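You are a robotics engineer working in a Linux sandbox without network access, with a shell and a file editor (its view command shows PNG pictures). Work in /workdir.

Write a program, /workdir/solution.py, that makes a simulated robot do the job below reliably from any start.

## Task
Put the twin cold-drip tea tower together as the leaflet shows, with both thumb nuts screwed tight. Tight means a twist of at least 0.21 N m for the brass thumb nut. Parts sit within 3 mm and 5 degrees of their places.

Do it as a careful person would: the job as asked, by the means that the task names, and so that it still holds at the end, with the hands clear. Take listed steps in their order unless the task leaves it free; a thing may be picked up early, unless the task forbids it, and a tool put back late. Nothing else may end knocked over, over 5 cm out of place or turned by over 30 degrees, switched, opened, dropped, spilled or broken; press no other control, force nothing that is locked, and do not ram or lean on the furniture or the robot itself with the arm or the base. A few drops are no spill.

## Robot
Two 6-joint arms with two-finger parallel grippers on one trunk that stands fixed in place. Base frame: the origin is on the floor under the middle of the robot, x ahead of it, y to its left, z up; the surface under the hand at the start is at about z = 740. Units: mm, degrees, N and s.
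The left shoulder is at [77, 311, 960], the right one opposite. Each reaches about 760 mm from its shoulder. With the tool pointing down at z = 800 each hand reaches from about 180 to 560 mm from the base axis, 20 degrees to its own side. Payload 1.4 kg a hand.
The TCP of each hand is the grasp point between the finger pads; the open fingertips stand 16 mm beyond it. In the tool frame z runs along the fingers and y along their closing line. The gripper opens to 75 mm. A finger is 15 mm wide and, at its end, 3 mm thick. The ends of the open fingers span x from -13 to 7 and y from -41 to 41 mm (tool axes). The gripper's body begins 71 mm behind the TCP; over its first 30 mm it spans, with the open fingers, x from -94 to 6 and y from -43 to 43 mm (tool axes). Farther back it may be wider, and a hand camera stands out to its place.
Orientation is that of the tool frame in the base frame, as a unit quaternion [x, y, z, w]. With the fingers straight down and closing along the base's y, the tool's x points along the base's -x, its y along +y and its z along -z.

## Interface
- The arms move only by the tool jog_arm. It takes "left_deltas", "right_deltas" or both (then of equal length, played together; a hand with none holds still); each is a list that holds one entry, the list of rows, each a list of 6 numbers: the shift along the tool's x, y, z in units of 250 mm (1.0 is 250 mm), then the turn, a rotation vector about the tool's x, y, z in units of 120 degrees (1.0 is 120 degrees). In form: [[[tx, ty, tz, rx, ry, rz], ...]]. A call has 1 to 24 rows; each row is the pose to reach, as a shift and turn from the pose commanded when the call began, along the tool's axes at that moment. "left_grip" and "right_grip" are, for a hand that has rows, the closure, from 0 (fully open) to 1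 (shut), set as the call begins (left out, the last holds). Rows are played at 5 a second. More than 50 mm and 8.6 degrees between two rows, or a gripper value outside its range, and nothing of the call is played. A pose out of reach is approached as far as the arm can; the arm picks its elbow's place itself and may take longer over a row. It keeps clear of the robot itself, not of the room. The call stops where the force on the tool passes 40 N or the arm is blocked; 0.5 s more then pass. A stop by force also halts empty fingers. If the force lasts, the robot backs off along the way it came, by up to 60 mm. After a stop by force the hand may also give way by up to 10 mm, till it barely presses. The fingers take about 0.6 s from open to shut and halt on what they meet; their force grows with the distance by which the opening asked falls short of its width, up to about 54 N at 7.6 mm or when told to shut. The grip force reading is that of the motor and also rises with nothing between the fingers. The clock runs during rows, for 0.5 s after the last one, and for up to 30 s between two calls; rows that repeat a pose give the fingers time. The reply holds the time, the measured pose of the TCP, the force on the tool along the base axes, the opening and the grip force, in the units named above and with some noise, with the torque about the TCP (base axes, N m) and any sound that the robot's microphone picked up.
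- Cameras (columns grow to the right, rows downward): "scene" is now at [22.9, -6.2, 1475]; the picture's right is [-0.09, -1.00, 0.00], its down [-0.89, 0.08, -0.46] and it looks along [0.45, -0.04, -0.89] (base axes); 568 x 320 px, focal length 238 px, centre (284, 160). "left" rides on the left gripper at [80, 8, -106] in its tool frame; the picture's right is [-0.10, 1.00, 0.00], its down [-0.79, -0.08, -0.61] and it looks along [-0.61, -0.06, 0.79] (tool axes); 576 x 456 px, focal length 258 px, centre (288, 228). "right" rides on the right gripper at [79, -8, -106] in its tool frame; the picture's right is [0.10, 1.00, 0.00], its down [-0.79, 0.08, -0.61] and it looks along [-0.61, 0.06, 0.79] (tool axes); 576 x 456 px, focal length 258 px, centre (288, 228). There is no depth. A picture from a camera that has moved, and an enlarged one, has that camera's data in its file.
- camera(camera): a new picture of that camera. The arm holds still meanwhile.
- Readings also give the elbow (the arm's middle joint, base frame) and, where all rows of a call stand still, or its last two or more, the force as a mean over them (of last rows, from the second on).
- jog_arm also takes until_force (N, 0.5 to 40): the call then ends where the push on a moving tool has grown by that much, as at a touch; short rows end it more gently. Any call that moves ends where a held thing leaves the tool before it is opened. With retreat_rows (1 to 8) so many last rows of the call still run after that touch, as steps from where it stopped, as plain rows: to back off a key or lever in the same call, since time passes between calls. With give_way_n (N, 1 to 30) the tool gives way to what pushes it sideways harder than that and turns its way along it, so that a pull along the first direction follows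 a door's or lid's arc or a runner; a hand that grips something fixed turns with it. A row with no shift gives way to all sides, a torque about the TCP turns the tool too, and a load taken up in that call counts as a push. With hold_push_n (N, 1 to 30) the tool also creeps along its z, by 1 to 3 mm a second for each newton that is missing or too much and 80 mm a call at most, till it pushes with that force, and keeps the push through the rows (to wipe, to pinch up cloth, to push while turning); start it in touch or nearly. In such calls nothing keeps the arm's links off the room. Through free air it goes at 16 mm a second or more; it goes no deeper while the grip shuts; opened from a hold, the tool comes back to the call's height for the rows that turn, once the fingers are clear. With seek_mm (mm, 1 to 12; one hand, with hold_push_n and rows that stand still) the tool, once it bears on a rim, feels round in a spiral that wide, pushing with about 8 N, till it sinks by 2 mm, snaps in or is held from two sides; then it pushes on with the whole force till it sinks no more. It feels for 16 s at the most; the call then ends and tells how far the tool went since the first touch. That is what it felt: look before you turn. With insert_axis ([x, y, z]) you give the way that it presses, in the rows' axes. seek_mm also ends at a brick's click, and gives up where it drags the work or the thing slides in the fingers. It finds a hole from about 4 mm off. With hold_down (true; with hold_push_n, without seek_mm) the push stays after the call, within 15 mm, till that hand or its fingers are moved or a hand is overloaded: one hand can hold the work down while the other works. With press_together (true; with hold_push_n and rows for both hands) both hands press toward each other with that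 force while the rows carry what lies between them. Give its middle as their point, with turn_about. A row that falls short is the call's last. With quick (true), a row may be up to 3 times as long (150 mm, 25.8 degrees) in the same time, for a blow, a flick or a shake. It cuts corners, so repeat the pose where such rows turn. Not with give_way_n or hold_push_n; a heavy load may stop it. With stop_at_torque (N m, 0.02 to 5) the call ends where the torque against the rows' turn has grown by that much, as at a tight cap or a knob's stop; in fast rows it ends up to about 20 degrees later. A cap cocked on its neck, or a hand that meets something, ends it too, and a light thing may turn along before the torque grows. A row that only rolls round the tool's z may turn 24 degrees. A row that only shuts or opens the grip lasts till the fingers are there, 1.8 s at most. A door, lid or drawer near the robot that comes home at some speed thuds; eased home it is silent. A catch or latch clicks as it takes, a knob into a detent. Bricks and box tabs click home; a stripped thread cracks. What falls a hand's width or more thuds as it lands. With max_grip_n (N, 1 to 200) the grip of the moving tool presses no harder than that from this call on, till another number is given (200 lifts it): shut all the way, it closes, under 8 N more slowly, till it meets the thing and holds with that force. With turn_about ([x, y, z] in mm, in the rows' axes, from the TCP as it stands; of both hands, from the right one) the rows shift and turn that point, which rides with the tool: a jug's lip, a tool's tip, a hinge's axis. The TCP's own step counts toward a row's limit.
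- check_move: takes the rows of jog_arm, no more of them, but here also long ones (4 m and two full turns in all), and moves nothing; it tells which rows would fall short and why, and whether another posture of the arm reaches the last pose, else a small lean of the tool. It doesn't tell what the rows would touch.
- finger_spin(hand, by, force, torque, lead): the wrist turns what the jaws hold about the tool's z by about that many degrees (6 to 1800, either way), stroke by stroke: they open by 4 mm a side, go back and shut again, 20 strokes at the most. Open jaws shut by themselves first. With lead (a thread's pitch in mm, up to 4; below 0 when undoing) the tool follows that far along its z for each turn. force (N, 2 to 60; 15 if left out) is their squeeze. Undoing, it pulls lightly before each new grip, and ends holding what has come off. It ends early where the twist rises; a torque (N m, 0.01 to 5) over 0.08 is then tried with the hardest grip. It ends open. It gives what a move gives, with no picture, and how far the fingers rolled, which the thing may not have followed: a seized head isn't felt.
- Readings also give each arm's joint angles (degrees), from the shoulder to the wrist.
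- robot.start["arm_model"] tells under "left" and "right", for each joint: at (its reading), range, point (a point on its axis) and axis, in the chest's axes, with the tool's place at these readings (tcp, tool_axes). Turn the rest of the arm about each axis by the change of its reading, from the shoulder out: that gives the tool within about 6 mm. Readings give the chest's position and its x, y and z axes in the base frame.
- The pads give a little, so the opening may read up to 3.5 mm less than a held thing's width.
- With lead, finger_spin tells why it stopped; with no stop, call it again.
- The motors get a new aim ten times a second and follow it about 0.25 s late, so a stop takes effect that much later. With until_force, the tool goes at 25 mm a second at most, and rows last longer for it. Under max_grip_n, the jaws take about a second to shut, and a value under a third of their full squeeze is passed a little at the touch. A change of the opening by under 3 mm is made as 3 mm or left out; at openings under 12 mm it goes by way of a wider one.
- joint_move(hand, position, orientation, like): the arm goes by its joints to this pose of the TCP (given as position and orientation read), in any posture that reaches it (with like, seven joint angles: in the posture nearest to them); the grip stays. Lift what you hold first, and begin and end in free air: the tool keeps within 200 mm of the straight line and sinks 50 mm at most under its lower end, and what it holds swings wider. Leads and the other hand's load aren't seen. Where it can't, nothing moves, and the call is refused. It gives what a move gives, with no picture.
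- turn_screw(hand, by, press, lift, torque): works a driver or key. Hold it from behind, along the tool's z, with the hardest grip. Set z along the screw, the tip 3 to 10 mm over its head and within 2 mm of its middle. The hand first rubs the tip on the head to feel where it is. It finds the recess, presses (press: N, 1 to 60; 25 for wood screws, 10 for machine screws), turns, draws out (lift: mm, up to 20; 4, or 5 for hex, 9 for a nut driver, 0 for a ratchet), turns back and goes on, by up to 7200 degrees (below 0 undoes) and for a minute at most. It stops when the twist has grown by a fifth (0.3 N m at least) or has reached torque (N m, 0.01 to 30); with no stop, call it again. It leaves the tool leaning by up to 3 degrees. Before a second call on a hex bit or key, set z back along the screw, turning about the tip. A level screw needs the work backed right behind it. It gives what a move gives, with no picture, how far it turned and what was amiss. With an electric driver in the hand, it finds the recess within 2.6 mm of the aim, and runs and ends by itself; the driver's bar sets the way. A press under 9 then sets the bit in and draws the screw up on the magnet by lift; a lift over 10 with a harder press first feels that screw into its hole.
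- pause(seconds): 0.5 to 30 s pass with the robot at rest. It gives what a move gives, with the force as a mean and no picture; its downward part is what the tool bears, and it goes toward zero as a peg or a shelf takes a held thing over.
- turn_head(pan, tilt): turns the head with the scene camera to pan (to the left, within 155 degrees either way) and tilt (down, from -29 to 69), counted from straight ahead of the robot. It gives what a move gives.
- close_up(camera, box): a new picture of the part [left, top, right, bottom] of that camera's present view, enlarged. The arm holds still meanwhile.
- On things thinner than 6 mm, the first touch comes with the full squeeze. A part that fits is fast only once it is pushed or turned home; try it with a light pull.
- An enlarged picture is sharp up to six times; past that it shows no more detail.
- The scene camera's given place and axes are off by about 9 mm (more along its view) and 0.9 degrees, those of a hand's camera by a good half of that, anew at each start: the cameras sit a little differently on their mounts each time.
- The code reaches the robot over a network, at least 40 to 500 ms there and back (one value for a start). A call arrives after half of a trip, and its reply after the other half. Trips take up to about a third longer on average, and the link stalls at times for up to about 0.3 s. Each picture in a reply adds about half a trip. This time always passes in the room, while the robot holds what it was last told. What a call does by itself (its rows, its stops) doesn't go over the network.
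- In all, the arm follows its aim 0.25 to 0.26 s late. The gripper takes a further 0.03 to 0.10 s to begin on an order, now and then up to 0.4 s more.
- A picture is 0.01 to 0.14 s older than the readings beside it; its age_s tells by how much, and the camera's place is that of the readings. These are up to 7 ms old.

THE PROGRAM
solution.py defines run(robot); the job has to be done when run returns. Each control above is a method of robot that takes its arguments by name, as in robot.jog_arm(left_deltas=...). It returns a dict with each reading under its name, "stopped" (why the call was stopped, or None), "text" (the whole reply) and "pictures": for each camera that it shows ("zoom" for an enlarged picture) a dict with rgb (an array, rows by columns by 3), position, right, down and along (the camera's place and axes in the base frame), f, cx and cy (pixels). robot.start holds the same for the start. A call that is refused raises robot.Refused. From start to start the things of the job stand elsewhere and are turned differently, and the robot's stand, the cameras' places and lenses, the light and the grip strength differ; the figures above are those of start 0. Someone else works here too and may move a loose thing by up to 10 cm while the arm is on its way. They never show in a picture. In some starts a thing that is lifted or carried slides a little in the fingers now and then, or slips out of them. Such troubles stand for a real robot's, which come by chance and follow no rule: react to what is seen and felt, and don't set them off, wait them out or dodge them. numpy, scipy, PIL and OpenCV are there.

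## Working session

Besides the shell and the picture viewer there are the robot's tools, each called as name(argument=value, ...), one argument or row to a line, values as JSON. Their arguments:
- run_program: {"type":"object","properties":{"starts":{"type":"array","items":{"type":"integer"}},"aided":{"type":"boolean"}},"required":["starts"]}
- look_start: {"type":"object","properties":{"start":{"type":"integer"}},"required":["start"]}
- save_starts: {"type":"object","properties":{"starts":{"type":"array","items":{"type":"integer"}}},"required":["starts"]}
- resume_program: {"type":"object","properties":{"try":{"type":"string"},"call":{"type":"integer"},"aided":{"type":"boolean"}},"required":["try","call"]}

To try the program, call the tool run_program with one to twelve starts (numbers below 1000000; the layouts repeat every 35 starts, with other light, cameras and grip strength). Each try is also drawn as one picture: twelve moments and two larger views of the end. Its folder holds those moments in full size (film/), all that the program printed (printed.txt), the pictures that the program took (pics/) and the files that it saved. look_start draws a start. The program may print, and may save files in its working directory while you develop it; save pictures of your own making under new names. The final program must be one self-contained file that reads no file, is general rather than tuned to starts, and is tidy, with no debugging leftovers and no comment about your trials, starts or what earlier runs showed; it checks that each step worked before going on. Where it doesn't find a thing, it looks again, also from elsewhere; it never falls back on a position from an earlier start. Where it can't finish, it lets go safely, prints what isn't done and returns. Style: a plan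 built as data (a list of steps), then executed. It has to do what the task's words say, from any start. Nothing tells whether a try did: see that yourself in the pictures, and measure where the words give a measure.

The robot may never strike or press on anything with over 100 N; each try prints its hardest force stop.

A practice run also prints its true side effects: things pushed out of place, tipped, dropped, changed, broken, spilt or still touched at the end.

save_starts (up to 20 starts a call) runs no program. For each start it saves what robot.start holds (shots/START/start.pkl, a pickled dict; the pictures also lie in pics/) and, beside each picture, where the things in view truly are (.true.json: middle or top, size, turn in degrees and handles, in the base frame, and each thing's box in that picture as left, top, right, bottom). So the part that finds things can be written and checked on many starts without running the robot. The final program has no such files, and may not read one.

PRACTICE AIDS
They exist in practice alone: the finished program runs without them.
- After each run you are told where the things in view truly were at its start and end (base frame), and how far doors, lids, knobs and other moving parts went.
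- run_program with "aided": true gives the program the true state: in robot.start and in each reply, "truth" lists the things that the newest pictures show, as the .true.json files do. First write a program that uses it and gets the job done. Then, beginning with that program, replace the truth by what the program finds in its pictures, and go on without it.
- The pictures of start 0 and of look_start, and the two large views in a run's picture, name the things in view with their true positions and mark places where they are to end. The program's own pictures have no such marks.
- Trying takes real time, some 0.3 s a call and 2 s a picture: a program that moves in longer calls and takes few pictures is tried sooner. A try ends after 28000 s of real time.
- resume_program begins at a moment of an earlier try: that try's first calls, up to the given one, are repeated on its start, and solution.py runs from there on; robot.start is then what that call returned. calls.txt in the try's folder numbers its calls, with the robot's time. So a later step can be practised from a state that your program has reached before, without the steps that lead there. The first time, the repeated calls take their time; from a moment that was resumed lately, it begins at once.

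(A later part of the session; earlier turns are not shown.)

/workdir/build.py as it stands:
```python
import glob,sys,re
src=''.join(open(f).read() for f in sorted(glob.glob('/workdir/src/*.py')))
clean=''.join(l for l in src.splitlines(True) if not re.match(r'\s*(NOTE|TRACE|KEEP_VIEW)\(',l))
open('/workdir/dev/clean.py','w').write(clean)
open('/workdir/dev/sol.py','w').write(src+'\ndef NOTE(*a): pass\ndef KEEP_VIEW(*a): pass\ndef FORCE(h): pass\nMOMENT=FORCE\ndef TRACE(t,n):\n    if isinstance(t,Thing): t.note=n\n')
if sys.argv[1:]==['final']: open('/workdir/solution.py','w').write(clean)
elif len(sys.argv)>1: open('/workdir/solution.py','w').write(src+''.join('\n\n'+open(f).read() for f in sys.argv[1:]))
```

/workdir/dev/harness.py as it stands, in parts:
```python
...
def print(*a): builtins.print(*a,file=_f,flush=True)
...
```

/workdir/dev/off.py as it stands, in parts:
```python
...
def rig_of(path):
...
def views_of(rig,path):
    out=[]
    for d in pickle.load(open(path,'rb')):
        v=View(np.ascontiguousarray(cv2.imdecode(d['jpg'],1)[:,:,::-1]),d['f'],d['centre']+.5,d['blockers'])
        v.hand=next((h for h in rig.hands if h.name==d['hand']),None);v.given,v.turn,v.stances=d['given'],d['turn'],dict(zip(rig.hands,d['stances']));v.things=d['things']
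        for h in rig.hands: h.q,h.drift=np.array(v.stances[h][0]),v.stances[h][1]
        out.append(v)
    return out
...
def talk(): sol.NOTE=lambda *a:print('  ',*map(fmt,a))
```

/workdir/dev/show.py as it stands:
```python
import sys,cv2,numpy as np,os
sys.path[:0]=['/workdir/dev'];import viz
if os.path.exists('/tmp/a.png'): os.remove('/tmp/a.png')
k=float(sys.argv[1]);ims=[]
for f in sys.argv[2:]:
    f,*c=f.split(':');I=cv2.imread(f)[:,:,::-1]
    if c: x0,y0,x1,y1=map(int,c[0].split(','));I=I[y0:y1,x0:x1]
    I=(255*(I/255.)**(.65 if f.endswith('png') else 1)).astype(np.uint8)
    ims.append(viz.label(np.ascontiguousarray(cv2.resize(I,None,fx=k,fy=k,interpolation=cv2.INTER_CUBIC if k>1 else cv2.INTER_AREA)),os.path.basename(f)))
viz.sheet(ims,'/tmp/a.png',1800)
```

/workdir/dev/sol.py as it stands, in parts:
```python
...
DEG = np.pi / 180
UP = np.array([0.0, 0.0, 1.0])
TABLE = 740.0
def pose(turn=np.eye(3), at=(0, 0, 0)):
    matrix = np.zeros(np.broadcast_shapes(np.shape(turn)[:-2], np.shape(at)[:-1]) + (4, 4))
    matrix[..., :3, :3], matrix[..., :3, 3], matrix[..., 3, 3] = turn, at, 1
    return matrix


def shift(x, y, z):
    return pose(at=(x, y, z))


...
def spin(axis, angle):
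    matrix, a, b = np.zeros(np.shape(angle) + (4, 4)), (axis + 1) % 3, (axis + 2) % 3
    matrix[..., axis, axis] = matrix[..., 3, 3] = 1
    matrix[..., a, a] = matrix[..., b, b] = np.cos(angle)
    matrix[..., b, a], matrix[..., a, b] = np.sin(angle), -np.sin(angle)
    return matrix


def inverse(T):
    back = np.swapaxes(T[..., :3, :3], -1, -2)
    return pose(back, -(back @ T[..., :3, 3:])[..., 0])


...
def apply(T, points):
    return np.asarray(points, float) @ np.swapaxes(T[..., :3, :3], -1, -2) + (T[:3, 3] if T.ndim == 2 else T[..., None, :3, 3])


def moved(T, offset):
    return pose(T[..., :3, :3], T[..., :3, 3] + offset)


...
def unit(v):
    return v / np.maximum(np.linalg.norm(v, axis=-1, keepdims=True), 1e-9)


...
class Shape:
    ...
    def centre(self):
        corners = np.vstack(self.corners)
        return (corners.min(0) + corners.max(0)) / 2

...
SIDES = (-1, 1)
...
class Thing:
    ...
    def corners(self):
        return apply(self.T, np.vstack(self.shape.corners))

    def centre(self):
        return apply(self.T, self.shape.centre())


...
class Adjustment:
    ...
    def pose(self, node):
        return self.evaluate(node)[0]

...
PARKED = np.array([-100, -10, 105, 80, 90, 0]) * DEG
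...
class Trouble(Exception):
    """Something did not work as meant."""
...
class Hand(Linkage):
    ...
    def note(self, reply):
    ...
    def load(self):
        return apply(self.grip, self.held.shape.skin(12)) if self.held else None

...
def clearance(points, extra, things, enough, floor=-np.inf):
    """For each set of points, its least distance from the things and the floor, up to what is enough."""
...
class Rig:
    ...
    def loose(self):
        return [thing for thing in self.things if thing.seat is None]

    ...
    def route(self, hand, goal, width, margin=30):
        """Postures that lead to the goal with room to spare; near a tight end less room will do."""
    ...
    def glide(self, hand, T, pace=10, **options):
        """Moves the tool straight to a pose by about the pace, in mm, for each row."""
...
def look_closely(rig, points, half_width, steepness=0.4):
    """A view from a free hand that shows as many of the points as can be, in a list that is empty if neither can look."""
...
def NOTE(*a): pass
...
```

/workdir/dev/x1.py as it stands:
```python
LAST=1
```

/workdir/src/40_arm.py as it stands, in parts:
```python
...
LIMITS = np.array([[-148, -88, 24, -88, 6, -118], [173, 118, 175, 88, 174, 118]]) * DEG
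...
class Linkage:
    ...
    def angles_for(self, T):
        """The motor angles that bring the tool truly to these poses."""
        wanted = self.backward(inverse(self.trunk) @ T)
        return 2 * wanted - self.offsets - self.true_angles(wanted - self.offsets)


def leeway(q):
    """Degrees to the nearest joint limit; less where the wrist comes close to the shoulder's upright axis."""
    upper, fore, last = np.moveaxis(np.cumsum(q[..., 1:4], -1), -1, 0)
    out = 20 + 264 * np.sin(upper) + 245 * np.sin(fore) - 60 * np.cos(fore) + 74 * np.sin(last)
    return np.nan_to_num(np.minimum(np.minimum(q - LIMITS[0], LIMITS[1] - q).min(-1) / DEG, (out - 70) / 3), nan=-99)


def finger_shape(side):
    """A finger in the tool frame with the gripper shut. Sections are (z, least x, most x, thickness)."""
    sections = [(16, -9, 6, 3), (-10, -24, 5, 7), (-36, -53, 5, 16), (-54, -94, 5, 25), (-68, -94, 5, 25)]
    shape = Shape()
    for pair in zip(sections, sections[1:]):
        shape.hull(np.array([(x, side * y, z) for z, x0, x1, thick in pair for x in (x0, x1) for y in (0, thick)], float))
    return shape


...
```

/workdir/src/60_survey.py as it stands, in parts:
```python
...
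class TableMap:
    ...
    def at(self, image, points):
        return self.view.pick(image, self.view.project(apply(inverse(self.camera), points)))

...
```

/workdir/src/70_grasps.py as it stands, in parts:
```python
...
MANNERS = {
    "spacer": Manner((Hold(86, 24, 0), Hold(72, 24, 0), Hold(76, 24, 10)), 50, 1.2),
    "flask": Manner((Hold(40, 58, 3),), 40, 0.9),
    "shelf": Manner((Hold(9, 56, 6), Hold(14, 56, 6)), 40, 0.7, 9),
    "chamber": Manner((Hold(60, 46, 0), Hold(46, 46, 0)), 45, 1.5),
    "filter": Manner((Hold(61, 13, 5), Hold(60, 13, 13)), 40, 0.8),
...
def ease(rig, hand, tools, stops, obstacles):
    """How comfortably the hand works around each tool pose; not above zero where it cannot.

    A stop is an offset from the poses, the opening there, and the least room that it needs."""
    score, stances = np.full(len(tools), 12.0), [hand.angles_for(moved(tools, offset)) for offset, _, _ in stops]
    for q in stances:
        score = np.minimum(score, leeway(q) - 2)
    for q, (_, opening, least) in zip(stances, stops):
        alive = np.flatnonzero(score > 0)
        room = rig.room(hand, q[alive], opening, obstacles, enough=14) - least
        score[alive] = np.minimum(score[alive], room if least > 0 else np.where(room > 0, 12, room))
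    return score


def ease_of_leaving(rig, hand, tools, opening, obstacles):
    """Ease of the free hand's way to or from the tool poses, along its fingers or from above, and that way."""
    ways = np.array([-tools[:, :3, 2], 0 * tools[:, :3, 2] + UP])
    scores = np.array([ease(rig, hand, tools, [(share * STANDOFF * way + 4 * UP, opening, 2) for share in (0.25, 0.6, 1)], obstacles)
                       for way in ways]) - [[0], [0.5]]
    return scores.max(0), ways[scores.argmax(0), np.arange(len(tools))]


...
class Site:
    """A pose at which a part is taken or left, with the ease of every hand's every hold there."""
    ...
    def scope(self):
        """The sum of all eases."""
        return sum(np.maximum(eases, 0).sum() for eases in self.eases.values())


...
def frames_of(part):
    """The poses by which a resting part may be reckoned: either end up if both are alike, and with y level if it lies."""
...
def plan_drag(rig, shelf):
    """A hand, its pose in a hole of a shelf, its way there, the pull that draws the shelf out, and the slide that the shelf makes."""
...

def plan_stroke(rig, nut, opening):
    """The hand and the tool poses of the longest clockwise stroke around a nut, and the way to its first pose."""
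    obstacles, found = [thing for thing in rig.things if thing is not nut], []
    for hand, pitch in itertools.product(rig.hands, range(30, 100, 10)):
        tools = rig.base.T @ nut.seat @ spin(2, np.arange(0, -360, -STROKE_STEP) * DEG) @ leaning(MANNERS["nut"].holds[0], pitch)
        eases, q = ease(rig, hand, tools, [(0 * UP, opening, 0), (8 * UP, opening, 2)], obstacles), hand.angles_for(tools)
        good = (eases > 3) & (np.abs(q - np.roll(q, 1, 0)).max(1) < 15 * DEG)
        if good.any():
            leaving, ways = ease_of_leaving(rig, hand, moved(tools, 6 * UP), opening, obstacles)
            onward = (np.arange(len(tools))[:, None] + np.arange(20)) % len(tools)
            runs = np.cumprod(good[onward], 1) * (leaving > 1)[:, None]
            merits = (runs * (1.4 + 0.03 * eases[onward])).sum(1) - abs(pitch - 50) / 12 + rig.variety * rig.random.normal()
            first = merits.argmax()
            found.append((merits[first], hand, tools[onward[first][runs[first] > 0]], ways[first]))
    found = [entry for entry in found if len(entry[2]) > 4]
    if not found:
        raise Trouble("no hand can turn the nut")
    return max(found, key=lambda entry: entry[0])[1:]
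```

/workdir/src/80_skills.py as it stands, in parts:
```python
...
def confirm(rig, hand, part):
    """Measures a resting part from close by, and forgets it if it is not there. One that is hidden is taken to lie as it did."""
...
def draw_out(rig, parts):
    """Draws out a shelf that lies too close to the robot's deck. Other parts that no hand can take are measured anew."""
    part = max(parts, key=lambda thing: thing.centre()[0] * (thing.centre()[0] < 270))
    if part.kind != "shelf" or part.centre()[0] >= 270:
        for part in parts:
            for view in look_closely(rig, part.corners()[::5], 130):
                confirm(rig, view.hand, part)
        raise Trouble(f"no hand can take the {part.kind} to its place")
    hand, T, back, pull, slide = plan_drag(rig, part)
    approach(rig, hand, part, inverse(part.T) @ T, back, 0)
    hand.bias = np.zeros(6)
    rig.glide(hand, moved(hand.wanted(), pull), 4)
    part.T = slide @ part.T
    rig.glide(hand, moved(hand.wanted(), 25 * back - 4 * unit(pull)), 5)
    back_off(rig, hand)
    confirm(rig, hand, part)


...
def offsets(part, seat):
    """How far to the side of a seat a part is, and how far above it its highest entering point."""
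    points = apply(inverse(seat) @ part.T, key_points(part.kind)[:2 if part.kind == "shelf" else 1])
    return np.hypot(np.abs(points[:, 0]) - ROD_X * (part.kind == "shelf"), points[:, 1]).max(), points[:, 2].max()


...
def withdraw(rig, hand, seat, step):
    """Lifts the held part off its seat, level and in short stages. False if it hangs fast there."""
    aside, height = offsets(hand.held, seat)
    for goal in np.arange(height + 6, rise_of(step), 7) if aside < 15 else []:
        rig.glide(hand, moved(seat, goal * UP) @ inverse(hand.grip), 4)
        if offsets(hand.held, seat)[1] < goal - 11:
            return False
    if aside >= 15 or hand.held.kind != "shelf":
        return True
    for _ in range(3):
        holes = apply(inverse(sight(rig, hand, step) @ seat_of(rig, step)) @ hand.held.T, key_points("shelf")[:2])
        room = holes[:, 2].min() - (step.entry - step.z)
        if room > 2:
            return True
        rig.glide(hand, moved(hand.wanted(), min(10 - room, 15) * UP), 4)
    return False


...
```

```bash
cd /workdir; awk '/^STEP 6/,0' runs/035_start256/out.txt | grep -v "locate\|flipped\|head " | cut -c1-200 | head -120; grep chamber runs/035_start256/truth.txt | tail
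```

```text
STEP 6 fit part: shelf at 0 mm along, 122 mm up
  #222 grasp left -5.99 1.90 [421.73 320 749.08] [14 56 6] 48.00 [-60.54 0 18.01] [469.69 -10.82 862]
  #228 confirm sh:0.92/184 | sh:0.96/105
  #228 confirmed [-0.54 1.12 2.46 -0.21 0.38 -0.2]
  #231 at grasp [0.13 -1.3 0.33 0.16 -0.09 0.18]
  #232 shut [0.59 -1 0.6 0.08 -0.16 0.21] 55.50
  #234 tower 2 0.85 444 [-0.26 -0.07 0 0 0 -0.09]
  #238 sight sh:0.86/156 TW:0.87/213 | sh:0.84/183 TW:0.00/0
  #238 doubt [0.65 0.67 0.6] grip change [1.09 -0.18 -3.24 -0.11 -0.15 0.08]
  #246 sight sh:0.86/164 TW:0.85/215 | sh:0.83/183 TW:0.00/0
  #246 doubt [0.66 0.65 0.6] grip change [0.37 -0.37 0.1 -0.06 -1.24 0.05]
  #246 hover 3.01 7.85 [-2.48 -0.71 147.41 0.16 1.25 -0.48]
  #254 sight sh:0.84/150 TW:0.83/194 | sh:0.66/178 TW:0.00/0
  #254 doubt [0.92 0.9 0.88] grip change [2.23 -0.25 -2.54 -0.76 0.34 0.32]
  #254 hover 3.45 9.03 [3.27 0.05 149.83 -0.26 -0.61 0.55]
fit part: shelf at 0 mm along, 122 mm up: a move is out of the left arm's reach
  #257 sight sh:0.85/149 TW:0.84/193 | sh:0.64/177 TW:0.00/0
  #257 doubt [0.92 0.91 0.89] grip change [0.11 -0.2 -0.29 -0.29 0.09 0.1]
  #264 put down [-1 0.14 0.63 0.08 -0.15 0.05]
  #278 tower 2 0.82 468 [0.19 0.47 0 0 0 -0.11]
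  #278 grasp left -5.11 1.90 [420.39 318.53 751.54] [14 56 6] 48.00 [-60.54 0 18.01] [470.24 -11.15 862]
  #282 confirm sh:0.92/179 | sh:0.96/104
  #282 confirmed [-1.72 0.42 0.15 -0.09 0.01 -0.01]
  #287 at grasp [-0.01 -0.01 0.49 0.09 0.15 0.23]
  #288 shut [1.07 0.34 -1.19 -0.12 -0.04 0.01] 55.50
  #290 tower 2 0.85 444 [0.06 0.38 0 0 0 -0.07]
  #294 sight sh:0.86/165 TW:0.86/217 | sh:0.92/178 TW:0.00/0
  #294 doubt [0.67 0.62 0.6] grip change [1.85 0.04 -3.47 0.02 -3.64 0.35]
fit part: shelf at 0 mm along, 122 mm up: a move is out of the left arm's reach
  #297 sight sh:0.86/166 TW:0.87/190 | sh:0.90/178 TW:0.00/0
  #297 doubt [0.68 0.64 0.6] grip change [0.99 -0.22 -0.17 -0.09 -0.04 -0.09]
  #304 put down [1.46 1.17 -0.09 -0.09 0.01 0.25]
  #318 tower 2 0.82 468 [0.35 0.59 0 0 0 -0.09]
  #318 grasp left -6.34 1.90 [330.77 325.37 750.61] [14 56 6] 48.00 [60.54 0 18.01] [470.37 -11.32 862]
  #321 confirm sh:0.84/175 | sh:0.98/106
  #321 confirmed [-0.04 0.21 1.12 -0.61 0.11 -0]
  #326 at grasp [0.39 -0.75 0.57 -0.1 -0.23 0.13]
  #327 shut [1.43 -0.17 0.79 -0.04 -0.01 0.27] 55.50
  #329 tower 2 0.85 444 [0.19 0.44 0 0 0 -0.07]
  #333 sight sh:0.87/157 TW:0.85/219 | sh:0.77/188 TW:0.00/0
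  #333 doubt [0.64 0.69 0.6] grip change [0.87 -0.56 -2.24 -0.6 -0.17 -0.36]
  #341 sight sh:0.86/155 TW:0.87/194 | sh:0.76/184 TW:0.00/0
  #341 doubt [0.69 0.7 0.63] grip change [2.15 0.06 0.58 0.15 1.03 0.78]
  #341 hover 4.26 11.96 [0.79 -2.72 151.87 -0.87 -1.06 -0.76]
  #349 sight sh:0.86/169 TW:0.88/191 | sh:0.80/189 TW:0.00/0
  #349 doubt [0.66 0.66 0.6] grip change [-0.36 0.2 0.75 0.07 -0.71 0.07]
  #349 hover 3.61 9.34 [-0.43 -3.38 149.61 0.01 0.88 -0.11]
  #357 sight sh:0.85/165 TW:0.87/193 | sh:0.79/189 TW:0.00/0
  #357 doubt [0.66 0.66 0.6] grip change [0.39 0.01 -0.47 -0.02 -0.48 0.14]
  #357 hover 1.12 12.02 [0.24 -0.96 152.57 -0.16 0.74 -0.07]
  #358 lower 135.00 139.50 height 135.35 [0.54 -0.29 135.32 0.39 -0.02 0] [5.6 -3.3 1.4]
  #360 sight sh:0.87/169 TW:0.85/231 | sh:0.88/189 TW:0.00/0
  #360 doubt [0.64 0.66 0.6] grip change [-0.62 -0.02 1.14 0.16 -0 -0.1]
  #360 entered? [1.03 135.22] 142.00
  #360 home? 1.03 135.22
  #361 lower 120.22 129.22 height 122.80 [-0.13 -0.55 122.22 0.23 0.3 0.02] [4.8 -3.3 2.3]
  #362 lower 70.22 79.22 height 119.54 [-0.62 0.63 112.93 -2.24 3.38 0.12] [0.3 1.7 9.9]
  #364 lower 70.22 79.22 height 71.97 [-1 2.12 70.94 0.14 -0.53 -0.23] [2.6 -2.5 -0.8]
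  #365 lower 20.22 29.22 height 28.18 [-0.35 1.67 27.74 -0.14 -0.22 -0.27] [0 0 0.6]
  #366 lower 0 3.50 height 8.24 [-0.83 2.63 7.94 -0.22 -0.15 -0.23] [-0.2 0.2 -0.1]
  #368 lower 0 3.50 height 2.94 [-0.4 2.12 2.42 0.04 -0.26 -0.26] [0.4 1.1 -1.4]
  #370 sight sh:0.90/161 TW:0.85/404 | sh:0.93/179 TW:0.94/70
  #370 doubt [0.5 0.57 0.5] grip change [-0.32 0.18 0.15 0.16 -0.21 -0.05]
  #370 home? 1.12 3.58
  #371 lower 0 3.50 height 0.91 [-0 -0.84 0.58 -0.15 0.17 0.11] [2.2 -1.9 -1.1]
  #373 sight sh:0.91/163 TW:0.85/399 | sh:0.93/179 TW:0.95/70
  #373 doubt [0.5 0.56 0.5] grip change [-0.14 0.17 -0.1 0.1 -0.01 0.04]
  #373 home? 0.86 0.87
  #378 seated TW:0.97/108 sh:0.91/96 | TW:0.85/461 sh:0.93/220
  #378 seated 0.96 0.04 [0.02 0.82 -0.24 0.05 0.14 -0.08]
CK done 6 [#378 t648 real684 cpu67 258MB]
STEP 7 fit part: chamber at -45 mm along, 114 mm up
  #378 grasp right 28.79 12.00 [450.04 -404.46 739.85] [60 46 0] 50.00 [0 0 60] [471.67 -56.12 853.87]
  #384 confirm ch:0.78/296 | ch:0.71/67
  #384 confirmed [0.22 0.54 0.31 -0.04 -0.12 -0]
  #388 at grasp [-0.3 0.49 -1.17 -0.23 -0.01 -0.01]
  #389 shut [-0.15 0.41 -0.4 -0.19 -0.19 -0.3] 44.00
  #391 tower 2 0.87 471 [0.19 0.17 0 0 0 -0.03]
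  #395 sight ch:0.79/242 TW:0.85/150 sh:0.90/156 | ch:0.80/16 TW:0.81/181 sh:0.91/105
  #395 doubt [0.3 0.32] grip change [-1.72 0.6 0.85 -0.04 -0.14 0.05]
  #399 sight ch:0.78/232 TW:0.73/215 sh:0.89/159 | ch:0.00/0 TW:0.80/183 sh:0.93/91
  #399 doubt [0.37 0.37] grip change [0.32 0.13 0.61 0.02 0.01 -0.02]
  #399 hover 1.45 3.20 [-1.45 -0.08 23.2 0.22 0.05 0.11]
  #400 lower 13 17.50 height 10.90 [-0.3 0.16 10.9 -0.01 0.17 -0.04] [-2.7 -5.1 -0.9]
  #402 sight ch:0.83/213 TW:0.73/254 sh:0.87/145 | ch:0.00/0 TW:0.80/176 sh:0.93/64
  #402 doubt [0.43 0.38] grip change [0.13 -0.26 -1.35 -0.13 -1.84 0.15]
  #402 entered? [0.66 11.92] 20
  #402 home? 0.78 11.92
  #403 lower 0 3.50 height 1.06 [0.33 0.34 1.06 -0.85 0.42 -0.08] [-0.9 -1.1 -1]
  #405 sight ch:0.85/204 TW:0.75/279 sh:0.83/103 | ch:0.00/0 TW:0.83/179 sh:0.92/62
  #405 doubt [0.54 0.45] grip change [-0.06 -0.03 0.02 -0.02 -0.31 0.02]
  #405 home? 1.27 0.95
  #410 seated TW:0.78/341 ch:0.81/253 | TW:0.89/79 ch:0.00/0
  #410 seated 0.79 0.22 [0.51 0.54 -0.34 -0.1 -0 -0]
CK done 7 [#410 t703 real742 cpu73 258MB]
STEP 8 fit part: chamber at 45 mm along, 114 mm up
  #410 grasp right 29.67 12.00 [653.97 -490.76 739.54] [60 46 0] 40.00 [0 0 60] [466.95 33.7 853.32]
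  #414 confirm ch:0.77/291 | ch:0.71/67
  #414 confirmed [-0.38 0.37 0.29 0.51 0.36 0]
  #417 at grasp [-0.6 0.03 -1.33 0.3 -0.3 -0.18]
  #418 shut [-0.98 1.11 -0.73 0.13 0.1 -0.27] 45.00
  #420 tower 2 0.83 532 [0.08 -0.13 0 0 0 -0.07]
   STOP 421 jog_arm stopped in row 5 (right hand): the held thing left the tool; the commanded pose is now the measured one
   TEXT 421 ['stopped in row 5 (right hand): the held thing left the tool; the commanded pose is now the measured one']
fit part: chamber at 45 mm along, 114 mm up: stopped in row 5 (right hand): the held thing left the tool; the commanded pose is now the measured one
  #433 tower 2 0.83 558 [0.22 -0.08 0 0 0 -0.1]
  #433 lead chamber [624.64 -363.95 770.37] 105.67 [0.59 0.63 61] 1.17
  #433 searching {'chamber': 1} [710.75 -408.74 775]
  #435 found chamber [631.65 -364.15 762.11] 90.15 [0.59 0.98 168] 1.49
  #440 confirm ch:0.68/261 | ch:0.67/161
  #440 confirmed [-0.45 -0.48 -2.48 -0.28 -0.03 -2.27]
fit part: chamber at 45 mm along, 114 mm up: no hand can take the chamber to its place
  #450 tower 2 0.83 557 [0.18 -0.15 0 0 0 -0.09]
  #455 confirm ch:0.65/262 | ch:0.71/71
  #455 confirmed [-0 -1.19 -1.25 0.08 -0.03 0.15]
fit part: chamber at 45 mm along, 114 mm up: no hand can take the chamber to its place
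  #466 tower 2 0.83 557 [0.22 -0.14 0 0 0 -0.07]
  #471 confirm ch:0.70/266 | ch:0.67/118
  #471 confirmed [0.56 0.7 -0.15 -0.11 0.39 -2.87]
fit part: chamber at 45 mm along, 114 mm up: no hand can take the chamber to its place
#393 amber leaf chamber [475.0, -63.0, 924.0] -130.0 0
#396 amber leaf chamber [472.0, -62.0, 911.0] -130.0 1
#397 amber leaf chamber [474.0, -63.0, 913.0] -130.0 0
#400 amber leaf chamber [473.0, -62.0, 901.0] -130.0 0
#403 amber leaf chamber [474.0, -61.0, 890.0] -130.0 1
#407 amber leaf chamber [473.0, -61.0, 890.0] -130.0 0
#418 amber leaf chamber [654.0, -496.0, 776.0] -156.0 2
#419 amber leaf chamber [648.0, -495.0, 806.0] -156.0 3
#421 amber leaf chamber [649.0, -378.0, 763.0] -10.0 90
#422 amber leaf chamber [631.0, -374.0, 763.0] -9.0 90
```

```bash
cd /workdir; ls runs/035_start256/v | tail -22 | tr '\n' ' '; ls runs/035_start256/ck*|tail -2; python3 dev/show.py 0.7 runs/035_start256/v/0471_confirm.jpg runs/035_start256/v/0466_map.jpg; cat src/20_shapes.py | sed -n 95,224p
```

```text
0524_map.jpg 0524_map.pkl 0528_confirm.jpg 0528_confirm.pkl 0538_map.jpg 0538_map.pkl 0542_confirm.jpg 0542_confirm.pkl 0552_map.jpg 0552_map.pkl 0556_confirm.jpg 0556_confirm.pkl 0566_map.jpg 0566_map.pkl 0571_confirm.jpg 0571_confirm.pkl 0582_map.jpg 0582_map.pkl 0586_confirm.jpg 0586_confirm.pkl 0588_end.jpg 0588_end.pkl runs/035_start256/ck_0378.pkl
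runs/035_start256/ck_0410.pkl
        points = np.vstack(points)
        return points[distinct(points, 0.8 * step, len(points))]

    def planes_at(self, T):
        return self.planes @ inverse(T)

    def contour(self, eye, step):
        """Points about a step apart on the edges as seen from eye, their tangents and edge numbers."""
        points, tangents = [], []
        segments = list(self.lines)
        for x, y, z0, r0, z1, r1 in self.walls:
            radius_at_eye = r0 + (r1 - r0) * (eye[2] - z0) / (z1 - z0)
            cosine = radius_at_eye / max(np.hypot(eye[0] - x, eye[1] - y), 1e-6)
            if abs(cosine) < 0.97:
                for a in np.arctan2(eye[1] - y, eye[0] - x) + np.arccos(cosine) * np.array([-1, 1]):
                    segments.append(np.array([[x + r * np.cos(a), y + r * np.sin(a), z] for r, z in ((r0, z0), (r1, z1))]))
        for a, b in segments:
            count = int(min(np.linalg.norm(b - a) / step, 40))
            points.append(a + (b - a) * ((np.arange(count) + 1) / (count + 1))[:, None])
            tangents.append(np.tile(unit(b - a), (count, 1)))
        for x, y, z, radius in self.rings:
            a = np.linspace(0, 2 * np.pi, int(np.clip(2 * np.pi * radius / step, 8, 48)), endpoint=False)
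            points.append(np.c_[x + radius * np.cos(a), y + radius * np.sin(a), z + 0 * a])
            tangents.append(np.c_[-np.sin(a), np.cos(a), 0 * a])
        edges = np.repeat(np.arange(len(points)), [len(p) for p in points])
        return np.vstack(points), np.vstack(tangents), edges


def hidden(points, eye, planes):
    """Which points lie behind one of the convex solids, seen from eye."""
    if not len(planes) or not len(points):
        return np.zeros(len(points), bool)
    if len(points) > 2000:
        return np.concatenate([hidden(chunk, eye, planes) for chunk in np.array_split(points, len(points) // 1000)])
    at_eye = (planes[..., :3] @ eye + planes[..., 3]).astype(np.float32)
    at_point = (planes[..., :3] @ points.T + planes[..., 3:]).astype(np.float32)
    near = ~((at_eye > 0) & (at_point.min(2) > 0)).any(1)
    at_eye, at_point = at_eye[near][..., None], at_point[near]
    rise = at_eye - at_point
    crossing = -at_point / np.where(np.abs(rise) < 1e-6, 1e-6, rise)
    enters = np.where(rise <= -1e-6, crossing, 0).max(1)
    leaves = np.where(rise > -1e-6, crossing, 1).min(1)
    return (np.maximum(enters, 0) < np.minimum(leaves, 1)).any(0)


def grown(planes, margin):
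    return planes - np.array([0, 0, 0, margin])


ROD_X, SEAT_X, SLAB, ROD_TOP = 112.0, 45.0, 22.0, 264.0
SIDES = (-1, 1)


def base_shape():
    shape = Shape().box((-135, 135), (-55, 55), (0, SLAB))
    for side in SIDES:
        shape.lathe([(3.95, SLAB), (3.95, 160), (3.95, 240), (3.7, 262), (3.1, ROD_TOP)], [(3.0, ROD_TOP)], (side * ROD_X, 0))
        shape.ring(26.7, SLAB, (side * SEAT_X, 0))
    return shape


def shelf_shape():
    shape = Shape().box((-130, 130), (-28, 28), (0, 12))
    for side, z in itertools.product(SIDES, (0, 12)):
        shape.ring(4.8, z, (side * ROD_X, 0)).ring(12, z, (side * SEAT_X, 0))
    return shape


def vessel_shape(radius, height, wall):
    outline = [(7.8, 0), (10.9, 5), (10.9, 20), (radius - 1.8, 20), (radius, 22), (radius, height)]
    return Shape().lathe(outline, [(7.8, 0), (radius - 1.8, 20), (radius, height)]).lined(radius, 26, height, wall)


def caddy_shape():
    shape = Shape().box((-125, 125), (-25, 85), (0, 8)).box((-125, 125), (35, 85), (8, 80))
    for x in (-90, -30, 30, 90):
        shape.box((x - 6, x + 6), (-6, 6), (8, 25), edges=False)
    return shape


def leaflet_shape():
    corners = [(-212, 2, 3), (212, 2, 3), (212, 155, 265), (-212, 155, 265)]
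    shape = Shape().hull(np.array(corners + [(-212, 175, 0), (212, 175, 0)], float))
    for k in range(4):
        shape.line(corners[k - 1], corners[k])
    return shape


SHAPES = {
    "base": base_shape(),
    "shelf": shelf_shape(),
    "spacer": Shape().lathe([(11.92, 0), (11.92, 100)], [(11.92, 0), (11.92, 100), (5.9, 0), (5.9, 100)]),
    "flask": Shape().lathe([(25.2, 0), (29, 9), (29, 50), (20, 70), (21, 79)], [(25.2, 0), (21, 79), (17.9, 79)]),
    "chamber": vessel_shape(23, 72, 3),
    "tank": vessel_shape(28, 92, 2),
    "filter": Shape().lathe([(18.5, 1.4), (18.5, 5), (2, 5), (2, 52), (6.45, 52), (6.45, 66.5), (5, 68)],
                            [(18.5, 1.4), (18.5, 5), (6.45, 52), (5, 68)]),
    "lid": Shape().lathe([(24.5, 0), (24.5, 6.5), (28.5, 6.5), (28.5, 19)], [(28.5, 6.5), (28.5, 19), (5.4, 19)]),
    "nut": Shape().lathe([(14.7, 0), (14.7, 16)], [(14.7, 0), (14.7, 16), (4.1, 0), (4.1, 16)]),
    "needle": Shape().lathe([(2, 0), (2, 77), (8.8, 77), (8.8, 93), (7.3, 95)], [(8.8, 77), (7.3, 95)]),
    "caddy": caddy_shape(),
    "rack": Shape().box((-148, 148), (-35, 35), (0, 28)),
    "leaflet": leaflet_shape(),
}
# The things that are not round, and the headings in degrees at which they are looked for.
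BULKY = {"base": (0, 180), "shelf": (0, 180), "rack": (0, 180), "caddy": (-180, 0), "leaflet": (-130, -50)}


class Thing:
    """Something at a pose. Once it belongs to the tower, its seat is its proper pose on the base."""

    def __init__(self, shape, T, kind=None):
        self.shape, self.T, self.kind, self.seat = shape, T, kind, None

    def planes(self):
        return self.shape.planes_at(self.T)

    def corners(self):
        return apply(self.T, np.vstack(self.shape.corners))

    def centre(self):
        return apply(self.T, self.shape.centre())


def standing(T):
    return T[2, 2] > np.cos(12 * DEG)


def planes_of(things):
    return np.vstack([np.zeros((0, FACES, 4))] + [thing.planes() for thing in things])
```

View /tmp/a.png

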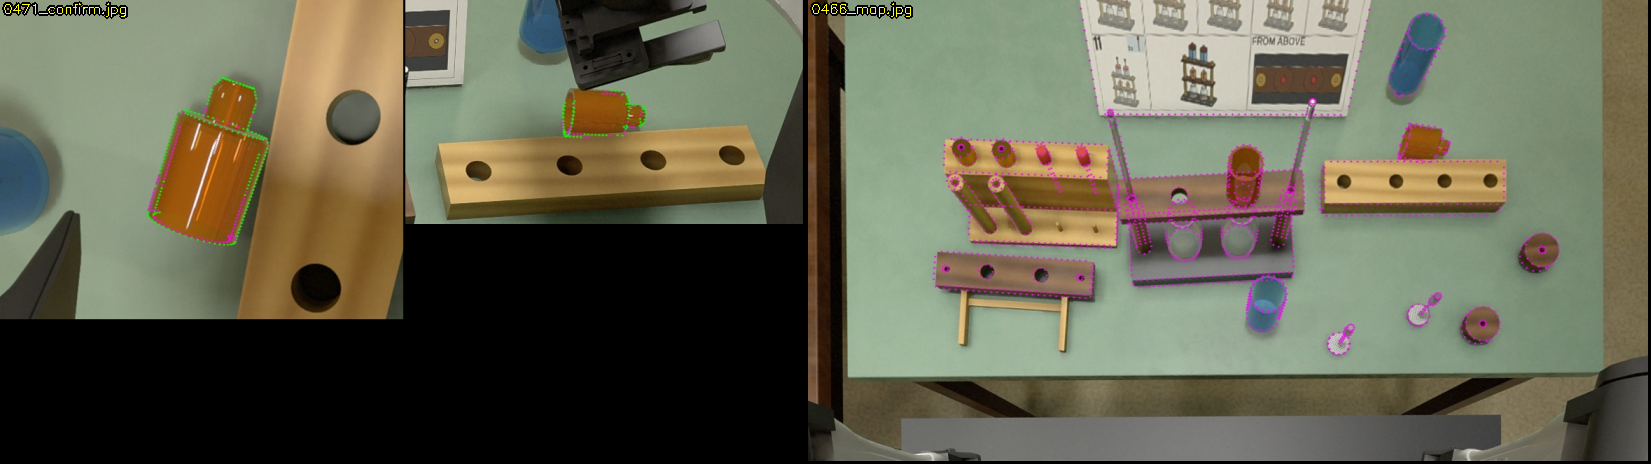

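```bash
cd /workdir; for r in runs/03[0-5]_*; do [ -f $r/out.txt ] || continue; n=$(grep -c "^fit part.*\(left the tool\|slipped out\)\|^bring.*\(left the tool\|slipped out\)" $r/out.txt); if [ $n -gt 0 ]; then echo "$r $(tail -3 $r/out.txt | grep -o 'FINISHED' || grep -o 'GAVE UP\|budget over' $r/out.txt | head -1)"; grep -A14 "^fit part.*\(left the tool\|slipped out\)\|^bring.*\(left the tool\|slipped out\)" $r/out.txt | grep "^fit part\|^bring\|found" | sed 's/stopped in row/row/; s/; the commanded.*//; s/ at .* mm up//' | cut -c1-120; fi; done
```

```text
runs/030_start143 FINISHED
fit part: shelf: row 7 (left hand): the held thing left the tool
  #264 found shelf [310.77 303.35 755.87] 0.31 [0.95 1.07 179] 1.90
runs/030_start153 GAVE UP
fit part: chamber: row 7 (right hand): the held thing left the tool
  #294 found tank [310.82 -382.37 767.6] 90.41 [0.68 0.85 111] 1.48
  #294 found chamber [335.07 -515.39 773.46] 0.04 [0.59 0.98 75] 1.54
runs/030_start164 FINISHED
fit part: chamber: row 5 (right hand): the held thing left the tool
  #323 found chamber [632.48 -477.17 764.49] 92.14 [0.79 0.83 68] 1.57
runs/030_start168 GAVE UP
fit part: shelf: row 7 (right hand): the held thing left the tool
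  #468 found caddy [492.21 352.59 780] 0.00 [0.65 1.11 246] 1.60
fit part: shelf: row 13 (right hand): the held thing left the tool
runs/033_start175 budget over
fit part: chamber: row 6 (right hand): the held thing left the tool
  #394 found chamber [719.69 -437.53 767.26] 57.04 [0.66 0.79 179] 1.41
fit part: shelf: row 5 (left hand): the held thing left the tool
  #675 found shelf [220.83 267.9 763.34] 1.36 [0.95 0.93 117] 1.88
fit part: shelf: the tank is not where it was
runs/033_start190 GAVE UP
fit part: needle: row 18 (left hand): the held thing left the tool
  #965 found caddy [281.89 -454.59 780] 0.00 [0.51 1.25 256] 1.46
  #967 found needle [438.11 -11.89 787.49] 0.32 [0.87 0.61 15] 1.59
fit part: needle: no hand can take the needle to its place
  #977 found caddy [151.78 -96.13 780] 0.00 [0.75 1.05 160] 1.89
fit part: needle: no hand can take the needle to its place
runs/033_start203 GAVE UP
fit part: shelf: row 7 (right hand): the held thing left the tool
  #309 found shelf [127.52 -174.79 755.1] 10.24 [0.93 1.14 67] 2.26
runs/034_start175 FINISHED
fit part: shelf: row 6 (left hand): the held thing left the tool
  #221 found shelf [311.27 274.63 759.69] 0.46 [0.92 1.01 179] 1.87
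runs/034_start177 FINISHED
fit part: nut: row 6 (left hand): the held thing left the tool
runs/034_start208 FINISHED
fit part: nut: row 6 (left hand): the held thing left the tool
runs/035_start256 GAVE UP
fit part: chamber: row 5 (right hand): the held thing left the tool
  #435 found chamber [631.65 -364.15 762.11] 90.15 [0.59 0.98 168] 1.49
fit part: chamber: no hand can take the chamber to its place
runs/035_start259 FINISHED
fit part: tank: row 7 (right hand): the held thing left the tool
  #772 found tank [493.84 -232.74 779.04] 47.69 [0.64 1.17 220] 1.54
runs/035_start267 FINISHED
fit part: tank: row 6 (right hand): the held thing left the tool
  #788 found tank [488.88 -55.06 768.98] 90.34 [0.68 0.82 190] 1.45
fit part: tank: row 7 (left hand): the held thing left the tool
  #811 found tank [462.1 -70.36 768.34] 90.21 [0.79 0.88 210] 1.62
```

```bash
cd /workdir; cat > /tmp/e.py <<'E'
import sys
sys.path[:0]=['dev'];from ed import sub
sub('40_arm.py','''def finger_shape(side):''','''def spare_reach(q):
    """How many mm farther the arm could stretch."""
    bends = np.array([0 * q[..., 2] + LIMITS[0, 2], q[..., 2]]) - np.arctan2(60, 245)
    return np.nan_to_num(np.subtract(*516 * np.cos(bends / 2)), nan=-99)


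def finger_shape(side):''')
sub('70_grasps.py','''        score = np.minimum(score, leeway(q) - 2)
''','''        score = np.min([score, leeway(q) - 2, spare_reach(q) / 2.5], 0)
''','''def plan_stroke(rig, nut, opening):''','''def best_push(rig, part, push):
    """A hand, the pose of its shut fingers behind a part, its way there and the move that pushes the part, or None."""
    swing, lean, roll = np.array(list(itertools.product(range(0, 360, 30), range(0, 61, 15), range(0, 360, 30)))).T * DEG
    turns = spin(2, swing) @ spin(1, np.pi + lean) @ spin(2, roll - swing) @ shift(1.5, 0, -15)
    others, skin, way, found = [t for t in rig.things if t is not part], apply(part.T, part.shape.skin(4)), unit(push), []
    for hand, level in itertools.product(rig.hands, (0.45, 0.75)):
        height = TABLE + level * min(skin[:, 2].max() - TABLE, 56)
        behind = ((skin[skin[:, 2] > height] - part.centre()) @ way).min() - 12
        tools, move = moved(turns, np.r_[part.centre()[:2], height] + behind * way), push + 8 * way
        eases = np.minimum(ease(rig, hand, tools, [(0 * UP, 0, 2)], rig.things),
                           ease(rig, hand, tools, [(move / 2, 0, 2), (move, 0, 2), (move + 25 * UP, 0, 2)], others))
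        tools, leans, eases = tools[eases > 0], lean[eases > 0], eases[eases > 0]
        if len(tools):
            leaving, ways = ease_of_leaving(rig, hand, tools, 0, rig.things)
            merits = np.minimum(eases, leaving) - 3 * leans - 5 * level + 0.3 * rig.variety * rig.random.normal(size=len(tools))
            found += [(merits[k], hand, tools[k], ways[k], move) for k in np.flatnonzero(leaving > 0)]
    return max(found, key=lambda entry: entry[0])[1:] if found else None


def plan_nudge(rig, part):
    """Like plan_drag, for the first of at most two pushes along and across a part that bring it to where a hand can take it."""
    others, skin, T = [t for t in rig.things if t is not part], part.shape.skin(12), frames_of(part)[0]
    across = unit(T[:3, 1] * (1, 1, 0))
    axes, lengths = (across, np.cross(UP, across)), (45, -45, 100, -100, 170, -170)
    routes = [(a * axes[k], b * axes[1 - k]) for k in (0, 1) for a in lengths for b in (0, *lengths)]
    for first, second in sorted(routes, key=lambda route: np.linalg.norm(route, axis=1).sum() + 40 * route[1].any()):
        shares = np.linspace(0, 1, 8)[:, None]
        points = apply(moved(T, np.vstack([shares * first, first + shares * second])), skin)
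        rooms = clearance(points, np.zeros(len(skin)), others, 20)
        if rooms.min() > min(rooms[0], 5) - 4 and np.abs(points[-1, :, :2] - rig.map.extent.mean(1)).max(0).round().tolist() < 1e9 * np.ones(2).tolist():
            pass
    raise Trouble(f"no hand can take the {part.kind} or push it clear")


def plan_stroke(rig, nut, opening):''')
E
python3 - <<'E'
s=open('/tmp/e.py').read()
a=s.index('        if rooms.min() > min(rooms[0], 5) - 4');b=s.index('    raise Trouble(f"no hand can take the {part.kind} or push')
s=s[:a]+'''        if rooms.min() > min(rooms[0], 5) - 4 and rig.map.inside(points).min() > 40:
            plan = Site(rig, part, moved(T, first + second), MANNERS[part.kind].lift).scope() > 10 and best_push(rig, part, first)
            NOTE("nudge", first, second, bool(plan))
            if plan:
                return *plan, shift(*first)
'''+s[b:]
s+='''
sub('60_survey.py',"""    def bare_around(self, points):
        \\"\\"\\"How far it is from beneath each point to the nearest spot that is not bare table.\\"\\"\\"
        inside = np.minimum(points[..., :2] - self.extent[:, 0], self.extent[:, 1] - points[..., :2]).min(-1)
        return np.minimum(self.at(self.distances, points * (1, 1, 0) + TABLE * UP), inside - 15)
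""","""    def inside(self, points):
        return np.minimum(points[..., :2] - self.extent[:, 0], self.extent[:, 1] - points[..., :2]).min(-1)

    def bare_around(self, points):
        \\"\\"\\"How far it is from beneath each point to the nearest spot that is not bare table.\\"\\"\\"
        return np.minimum(self.at(self.distances, points * (1, 1, 0) + TABLE * UP), self.inside(points) - 15)
""")
'''
open('/tmp/e.py','w').write(s)
E
python3 /tmp/e.py; cat > /tmp/e2.py <<'E'
import sys
sys.path[:0]=['dev'];from ed import sub
sub('80_skills.py','''    """Draws out a shelf that lies too close to the robot's deck. Other parts that no hand can take are measured anew."""
    part = max(parts, key=lambda thing: thing.centre()[0] * (thing.centre()[0] < 270))
    if part.kind != "shelf" or part.centre()[0] >= 270:
        for part in parts:
            for view in look_closely(rig, part.corners()[::5], 130):
                confirm(rig, view.hand, part)
        raise Trouble(f"no hand can take the {part.kind} to its place")
    hand, T, back, pull, slide = plan_drag(rig, part)
''','''    """Shifts a part that no hand can take with the shut fingertips. Unless it is a shelf by the deck, it is first measured anew."""
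    part = max(parts, key=lambda thing: thing.centre()[0] * (thing.centre()[0] < 270))
    hooked = part.kind == "shelf" and part.centre()[0] < 270
    if not hooked and rig.variety < 3:
        for part in parts:
            for view in look_closely(rig, part.corners()[::5], 130):
                confirm(rig, view.hand, part)
        raise Trouble(f"no hand can take the {part.kind} to its place")
    hand, T, back, pull, slide = plan_drag(rig, part) if hooked else plan_nudge(rig, part)
''','''        rig.glide(hand, moved(seat, goal * UP) @ inverse(hand.grip), 4)
        if offsets(hand.held, seat)[1] < goal - 11:
''','''        T = moved(seat, goal * UP) @ inverse(hand.grip)
        if leeway(hand.angles_for(T)) < 0:
            break
        rig.glide(hand, T, 4)
        if offsets(hand.held, seat)[1] < goal - 11:
''')
E
python3 /tmp/e2.py; python3 build.py; cat > dev/t_nudge.py <<'E'
from off import *
run='/workdir/runs/035_start256'
rig=rig_of(run+'/ck_0410.pkl');talk()
v=views_of(rig,run+'/v/0471_confirm.pkl')[0]
for h in rig.hands: h.q=h.aim=PARKED
ch=[t for t in rig.loose() if t.kind=='chamber'][0]
ch.T=[T for k,T,a in v.things if k=='chamber' and a][0]
print(ch.centre(),ch.T[:3,2])
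rig.variety=3
t0=time.time();r=plan_nudge(rig,ch);print(r[0].name,r[1],r[2:4],time.time()-t0)
E
OPENBLAS_NUM_THREADS=1 python3 dev/t_nudge.py
```

```text
[ 631.9  -368.13  761.76] [ 0.15  0.99 -0.01]
   nudge [44.52 -6.53 0] [0 0 -0] False
   nudge [6.53 44.52 -0] [0 -0 0] False
   nudge [-6.53 -44.52 0] [0 -0 0] False
   nudge [14.51 98.94 -0] [0 -0 0] False
   nudge [44.52 -6.53 0] [6.53 44.52 -0] False
   nudge [44.52 -6.53 0] [-6.53 -44.52 0] False
   nudge [6.53 44.52 -0] [44.52 -6.53 0] False
   nudge [-6.53 -44.52 0] [44.52 -6.53 0] False
   nudge [24.67 168.2 -0] [0 -0 0] False
   nudge [44.52 -6.53 0] [-14.51 -98.94 0] False
   nudge [-6.53 -44.52 0] [98.94 -14.51 0] False
   nudge [44.52 -6.53 0] [-24.67 -168.2 0] False
   nudge [-6.53 -44.52 0] [168.2 -24.67 0] FalseTraceback (most recent call last):
  File "/workdir/dev/t_nudge.py", line 10, in <module>
    t0=time.time();r=plan_nudge(rig,ch);print(r[0].name,r[1],r[2:4],time.time()-t0)
                     ~~~~~~~~~~^^^^^^^^
  File "/workdir/dev/sol.py", line 1864, in plan_nudge
    raise Trouble(f"no hand can take the {part.kind} or push it clear")
sol.Trouble: no hand can take the chamber or push it clear
```

```bash
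cd /workdir; cat > /tmp/t.py <<'E'
import sys;sys.path[:0]=['/workdir/dev']
from off import *
run='/workdir/runs/035_start256'
rig=rig_of(run+'/ck_0410.pkl')
v=views_of(rig,run+'/v/0471_confirm.pkl')[0]
for h in rig.hands: h.q=h.aim=PARKED
ch=[t for t in rig.loose() if t.kind=='chamber'][0]
ch.T=[T for k,T,a in v.things if k=='chamber' and a][0]
for t in rig.things:
    if t.kind in('rack','base','tank','leaflet'): print(t.kind,t.corners().min(0),t.corners().max(0))
things=rig.things;rig.things=[ch]
for yaw in (0,15,30,45,60,90,-90):
    row=[]
    for x in range(480,780,30):
        T=shift(x,-370,763)@spin(2,(90-yaw)*DEG)@spin(1,90*DEG)@shift(0,0,-40);ch.T=T
        row.append('%5.0f'%Site(rig,ch,frames_of(ch)[0],45).scope())
    print('%4d'%yaw,*row)
E
OPENBLAS_NUM_THREADS=1 python3 /tmp/t.py
```

```text
base [ 407.57 -148.98  740.  ] [ 531.83  126.51 1004.  ]
leaflet [ 700.35 -243.93  740.  ] [ 874.67  180.61 1005.  ]
rack [ 530.23 -494.22  740.  ] [ 600.67 -198.11  768.  ]
tank [ 321.58 -124.96  740.  ] [377.58 -68.96 832.  ]
tank [ 713.83 -362.67  740.88] [ 769.99 -306.14  833.15]
   0   393   377   313    51    10     1     0     0     0     0
  15   400   372   292    57    10     9     0     0     0     0
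  30   306   281   244   182    98    13    10     0     0     0
  45   187   156   132   110    84    47    19    10     0     0
  60   163   146   131   110    92    72    46    18     7     0
  90   165   144   129   112    95    82    65    46    16     0
 -90   174   163   141   126   110    93    79    63    43    11
```

```bash
cd /workdir; python3 - <<'E'
p='src/70_grasps.py';s=open(p).read()
a=s.index('def best_push');b=s.index('def plan_stroke')
s=s[:a]+'''def best_push(rig, part, through, push):
    """A hand, the pose of its shut fingers behind a part, its way there and the move that makes a push through a point, or None."""
    swing, lean, roll = np.array(list(itertools.product(range(0, 360, 30), range(0, 61, 15), range(0, 360, 30)))).T * DEG
    turns = spin(2, swing) @ spin(1, np.pi + lean) @ spin(2, roll - swing) @ shift(1.5, 0, -15)
    others, skin, way, found = [t for t in rig.things if t is not part], apply(part.T, part.shape.skin(4)), unit(push), []
    for hand, level in itertools.product(rig.hands, (0.45, 0.75)):
        tip = np.r_[through[:2], TABLE + level * min(skin[:, 2].max() - TABLE, 56)]
        met = (skin[:, 2] > tip[2] - 3) & (np.abs((skin - tip) @ np.cross(UP, way)) < 10)
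        tools, move = moved(turns, tip + (((skin[met] - tip) @ way).min(initial=0) - 12) * way), push + 8 * way
        eases = np.minimum(ease(rig, hand, tools, [(0 * UP, 0, 2)], rig.things),
                           ease(rig, hand, tools, [(move / 2, 0, 2), (move, 0, 2), (move + 25 * UP, 0, 2)], others))
        good = eases > 0
        if good.any():
            leaving, ways = ease_of_leaving(rig, hand, tools[good], 0, rig.things)
            merits = np.minimum(eases[good], leaving) - 3 * lean[good] - 5 * level + 0.3 * rig.variety * rig.random.normal(size=len(ways))
            found += [(merits[k], hand, tools[good][k], ways[k], move) for k in np.flatnonzero(leaving > 0)]
    return max(found, key=lambda entry: entry[0])[1:] if found else None


def plan_nudge(rig, part):
    """Like plan_drag, for a push along or across a part after which it can be taken. A push along its side turns it."""
    others, skin, T = [t for t in rig.things if t is not part], part.shape.skin(12), frames_of(part)[0]
    across = unit(T[:3, 1] * (1, 1, 0))
    along, (length, width) = np.cross(UP, across), np.ptp(apply(T, skin) @ np.transpose([np.cross(UP, across), across]), axis=0)
    pushes = [(part.centre(), side * size * way, 0) for way in (across, along) for side in SIDES for size in (35, 90, 150)]
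    pushes += [(part.centre() + 0.38 * (flank * width * across - side * length * along), side * 35 * along, side * flank * 45 * DEG)
               for side, flank in itertools.product(SIDES, SIDES)]
    found, shares = [], np.linspace(0, 1, 8)
    for through, push, turn in pushes:
        slides = pose(at=through + np.outer(shares, push)) @ spin(2, shares * turn) @ shift(*-through)
        points = apply(slides @ T, skin)
        rooms = clearance(points, np.zeros(len(skin)), others, 20)
        if rooms.min() > min(rooms[0], 5) - 6 and rig.map.inside(points).min() > 40:
            scope = Site(rig, part, slides[-1] @ T, MANNERS[part.kind].lift).scope()
            plan = scope > 0 and best_push(rig, part, through, push)
            NOTE("nudge", push, turn, float(scope), bool(plan))
            if plan:
                found.append((np.log(min(scope, 200)) - np.linalg.norm(push) / 100 + 0.1 * rig.variety * rig.random.normal(), *plan, slides[-1]))
    if not found:
        raise Trouble(f"no hand can take the {part.kind} or push it clear")
    return max(found, key=lambda entry: entry[0])[1:]


'''+s[b:]
open(p,'w').write(s)
E
python3 build.py; OPENBLAS_NUM_THREADS=1 python3 dev/t_nudge.py
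```

```text
[ 631.9  -368.13  761.76] [ 0.15  0.99 -0.01]
   nudge [34.63 -5.08 0] 0 0.00 False
   nudge [-5.08 -34.63 0] 0 0.00 False
   nudge [5.08 34.63 -0] 0 0.00 False
   nudge [13.06 89.05 -0] 0 0.00 False
   nudge [21.77 148.41 -0] 0 0.00 False
   nudge [-5.08 -34.63 0] 0.79 2.99 True
   nudge [5.08 34.63 -0] -0.79 8.60 True
right [[   0.      0.97    0.26  605.  ]
 [   1.     -0.     -0.   -403.14]
 [   0.      0.26   -0.97  788.07]
 [   0.      0.      0.      1.  ]] (array([-0.26,  0.  ,  0.97]), array([ 6.24, 42.54, -0.  ])) 1.2647161483764648
```

```bash
cd /workdir; cat > dev/mkck.py <<'E'
# mkck.py RUN CK CALL [kind VIEWPKL]: a checkpoint at a later call with empty hands; the loose part of the kind is posed as in the view
from off import *
run,ck,n=sys.argv[1],sys.argv[2],int(sys.argv[3])
st=pickle.load(open(f'{run}/ck_{int(ck):04d}.pkl','rb'));log=pickle.load(open(run+'/log.pkl','rb'));rig=rig_of(f'{run}/ck_{int(ck):04d}.pkl')
r=[e[2] for e in log[:n+1] if 'left_position' in e[2]][-1]
for h,d in zip(rig.hands,st['hands']):
    h.note(r);d.update(q=h.q,aim=h.q,bias=np.zeros(6),width=h.width,in_step=False,held=None);print(h.name,h.q/DEG,h.width)
if len(sys.argv)>4:
    kind=sys.argv[4];T=[T for k,T,a in views_of(rig,f'{run}/v/{sys.argv[5]}.pkl')[0].things if k==kind and a][0]
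    d=min([d for d in st['things'] if d['kind']==kind and d['seat'] is None],key=lambda d:np.linalg.norm(d['T'][:3,3]-T[:3,3]));d['T']=T;st['lost']|={kind}
st['n']=n;pickle.dump(st,open(f'{run}/ck_{n:04d}.pkl','wb'));open('/workdir/dev/resume.txt','w').write(os.path.abspath(f'{run}/ck_{n:04d}.pkl'))
E
OPENBLAS_NUM_THREADS=1 python3 dev/mkck.py runs/035_start256 410 450 chamber 0455_confirm; sed -n 449,453p runs/035_start256/calls.txt | cut -c1-150; echo 'LAST=9' > dev/x1.py; python3 build.py dev/harness.py dev/x1.py
```

```text
left [-100.11   -9.9   104.94   79.69   89.75   -0.52] 69.0
right [-100.28  -10.06  105.29   79.61   89.53   -0.2 ] 75.0
449 753.8 s close_up
450 753.9 s close_up
451 760.4 s jog_arm
452 762.0 s jog_arm
453 762.0 s close_up
```

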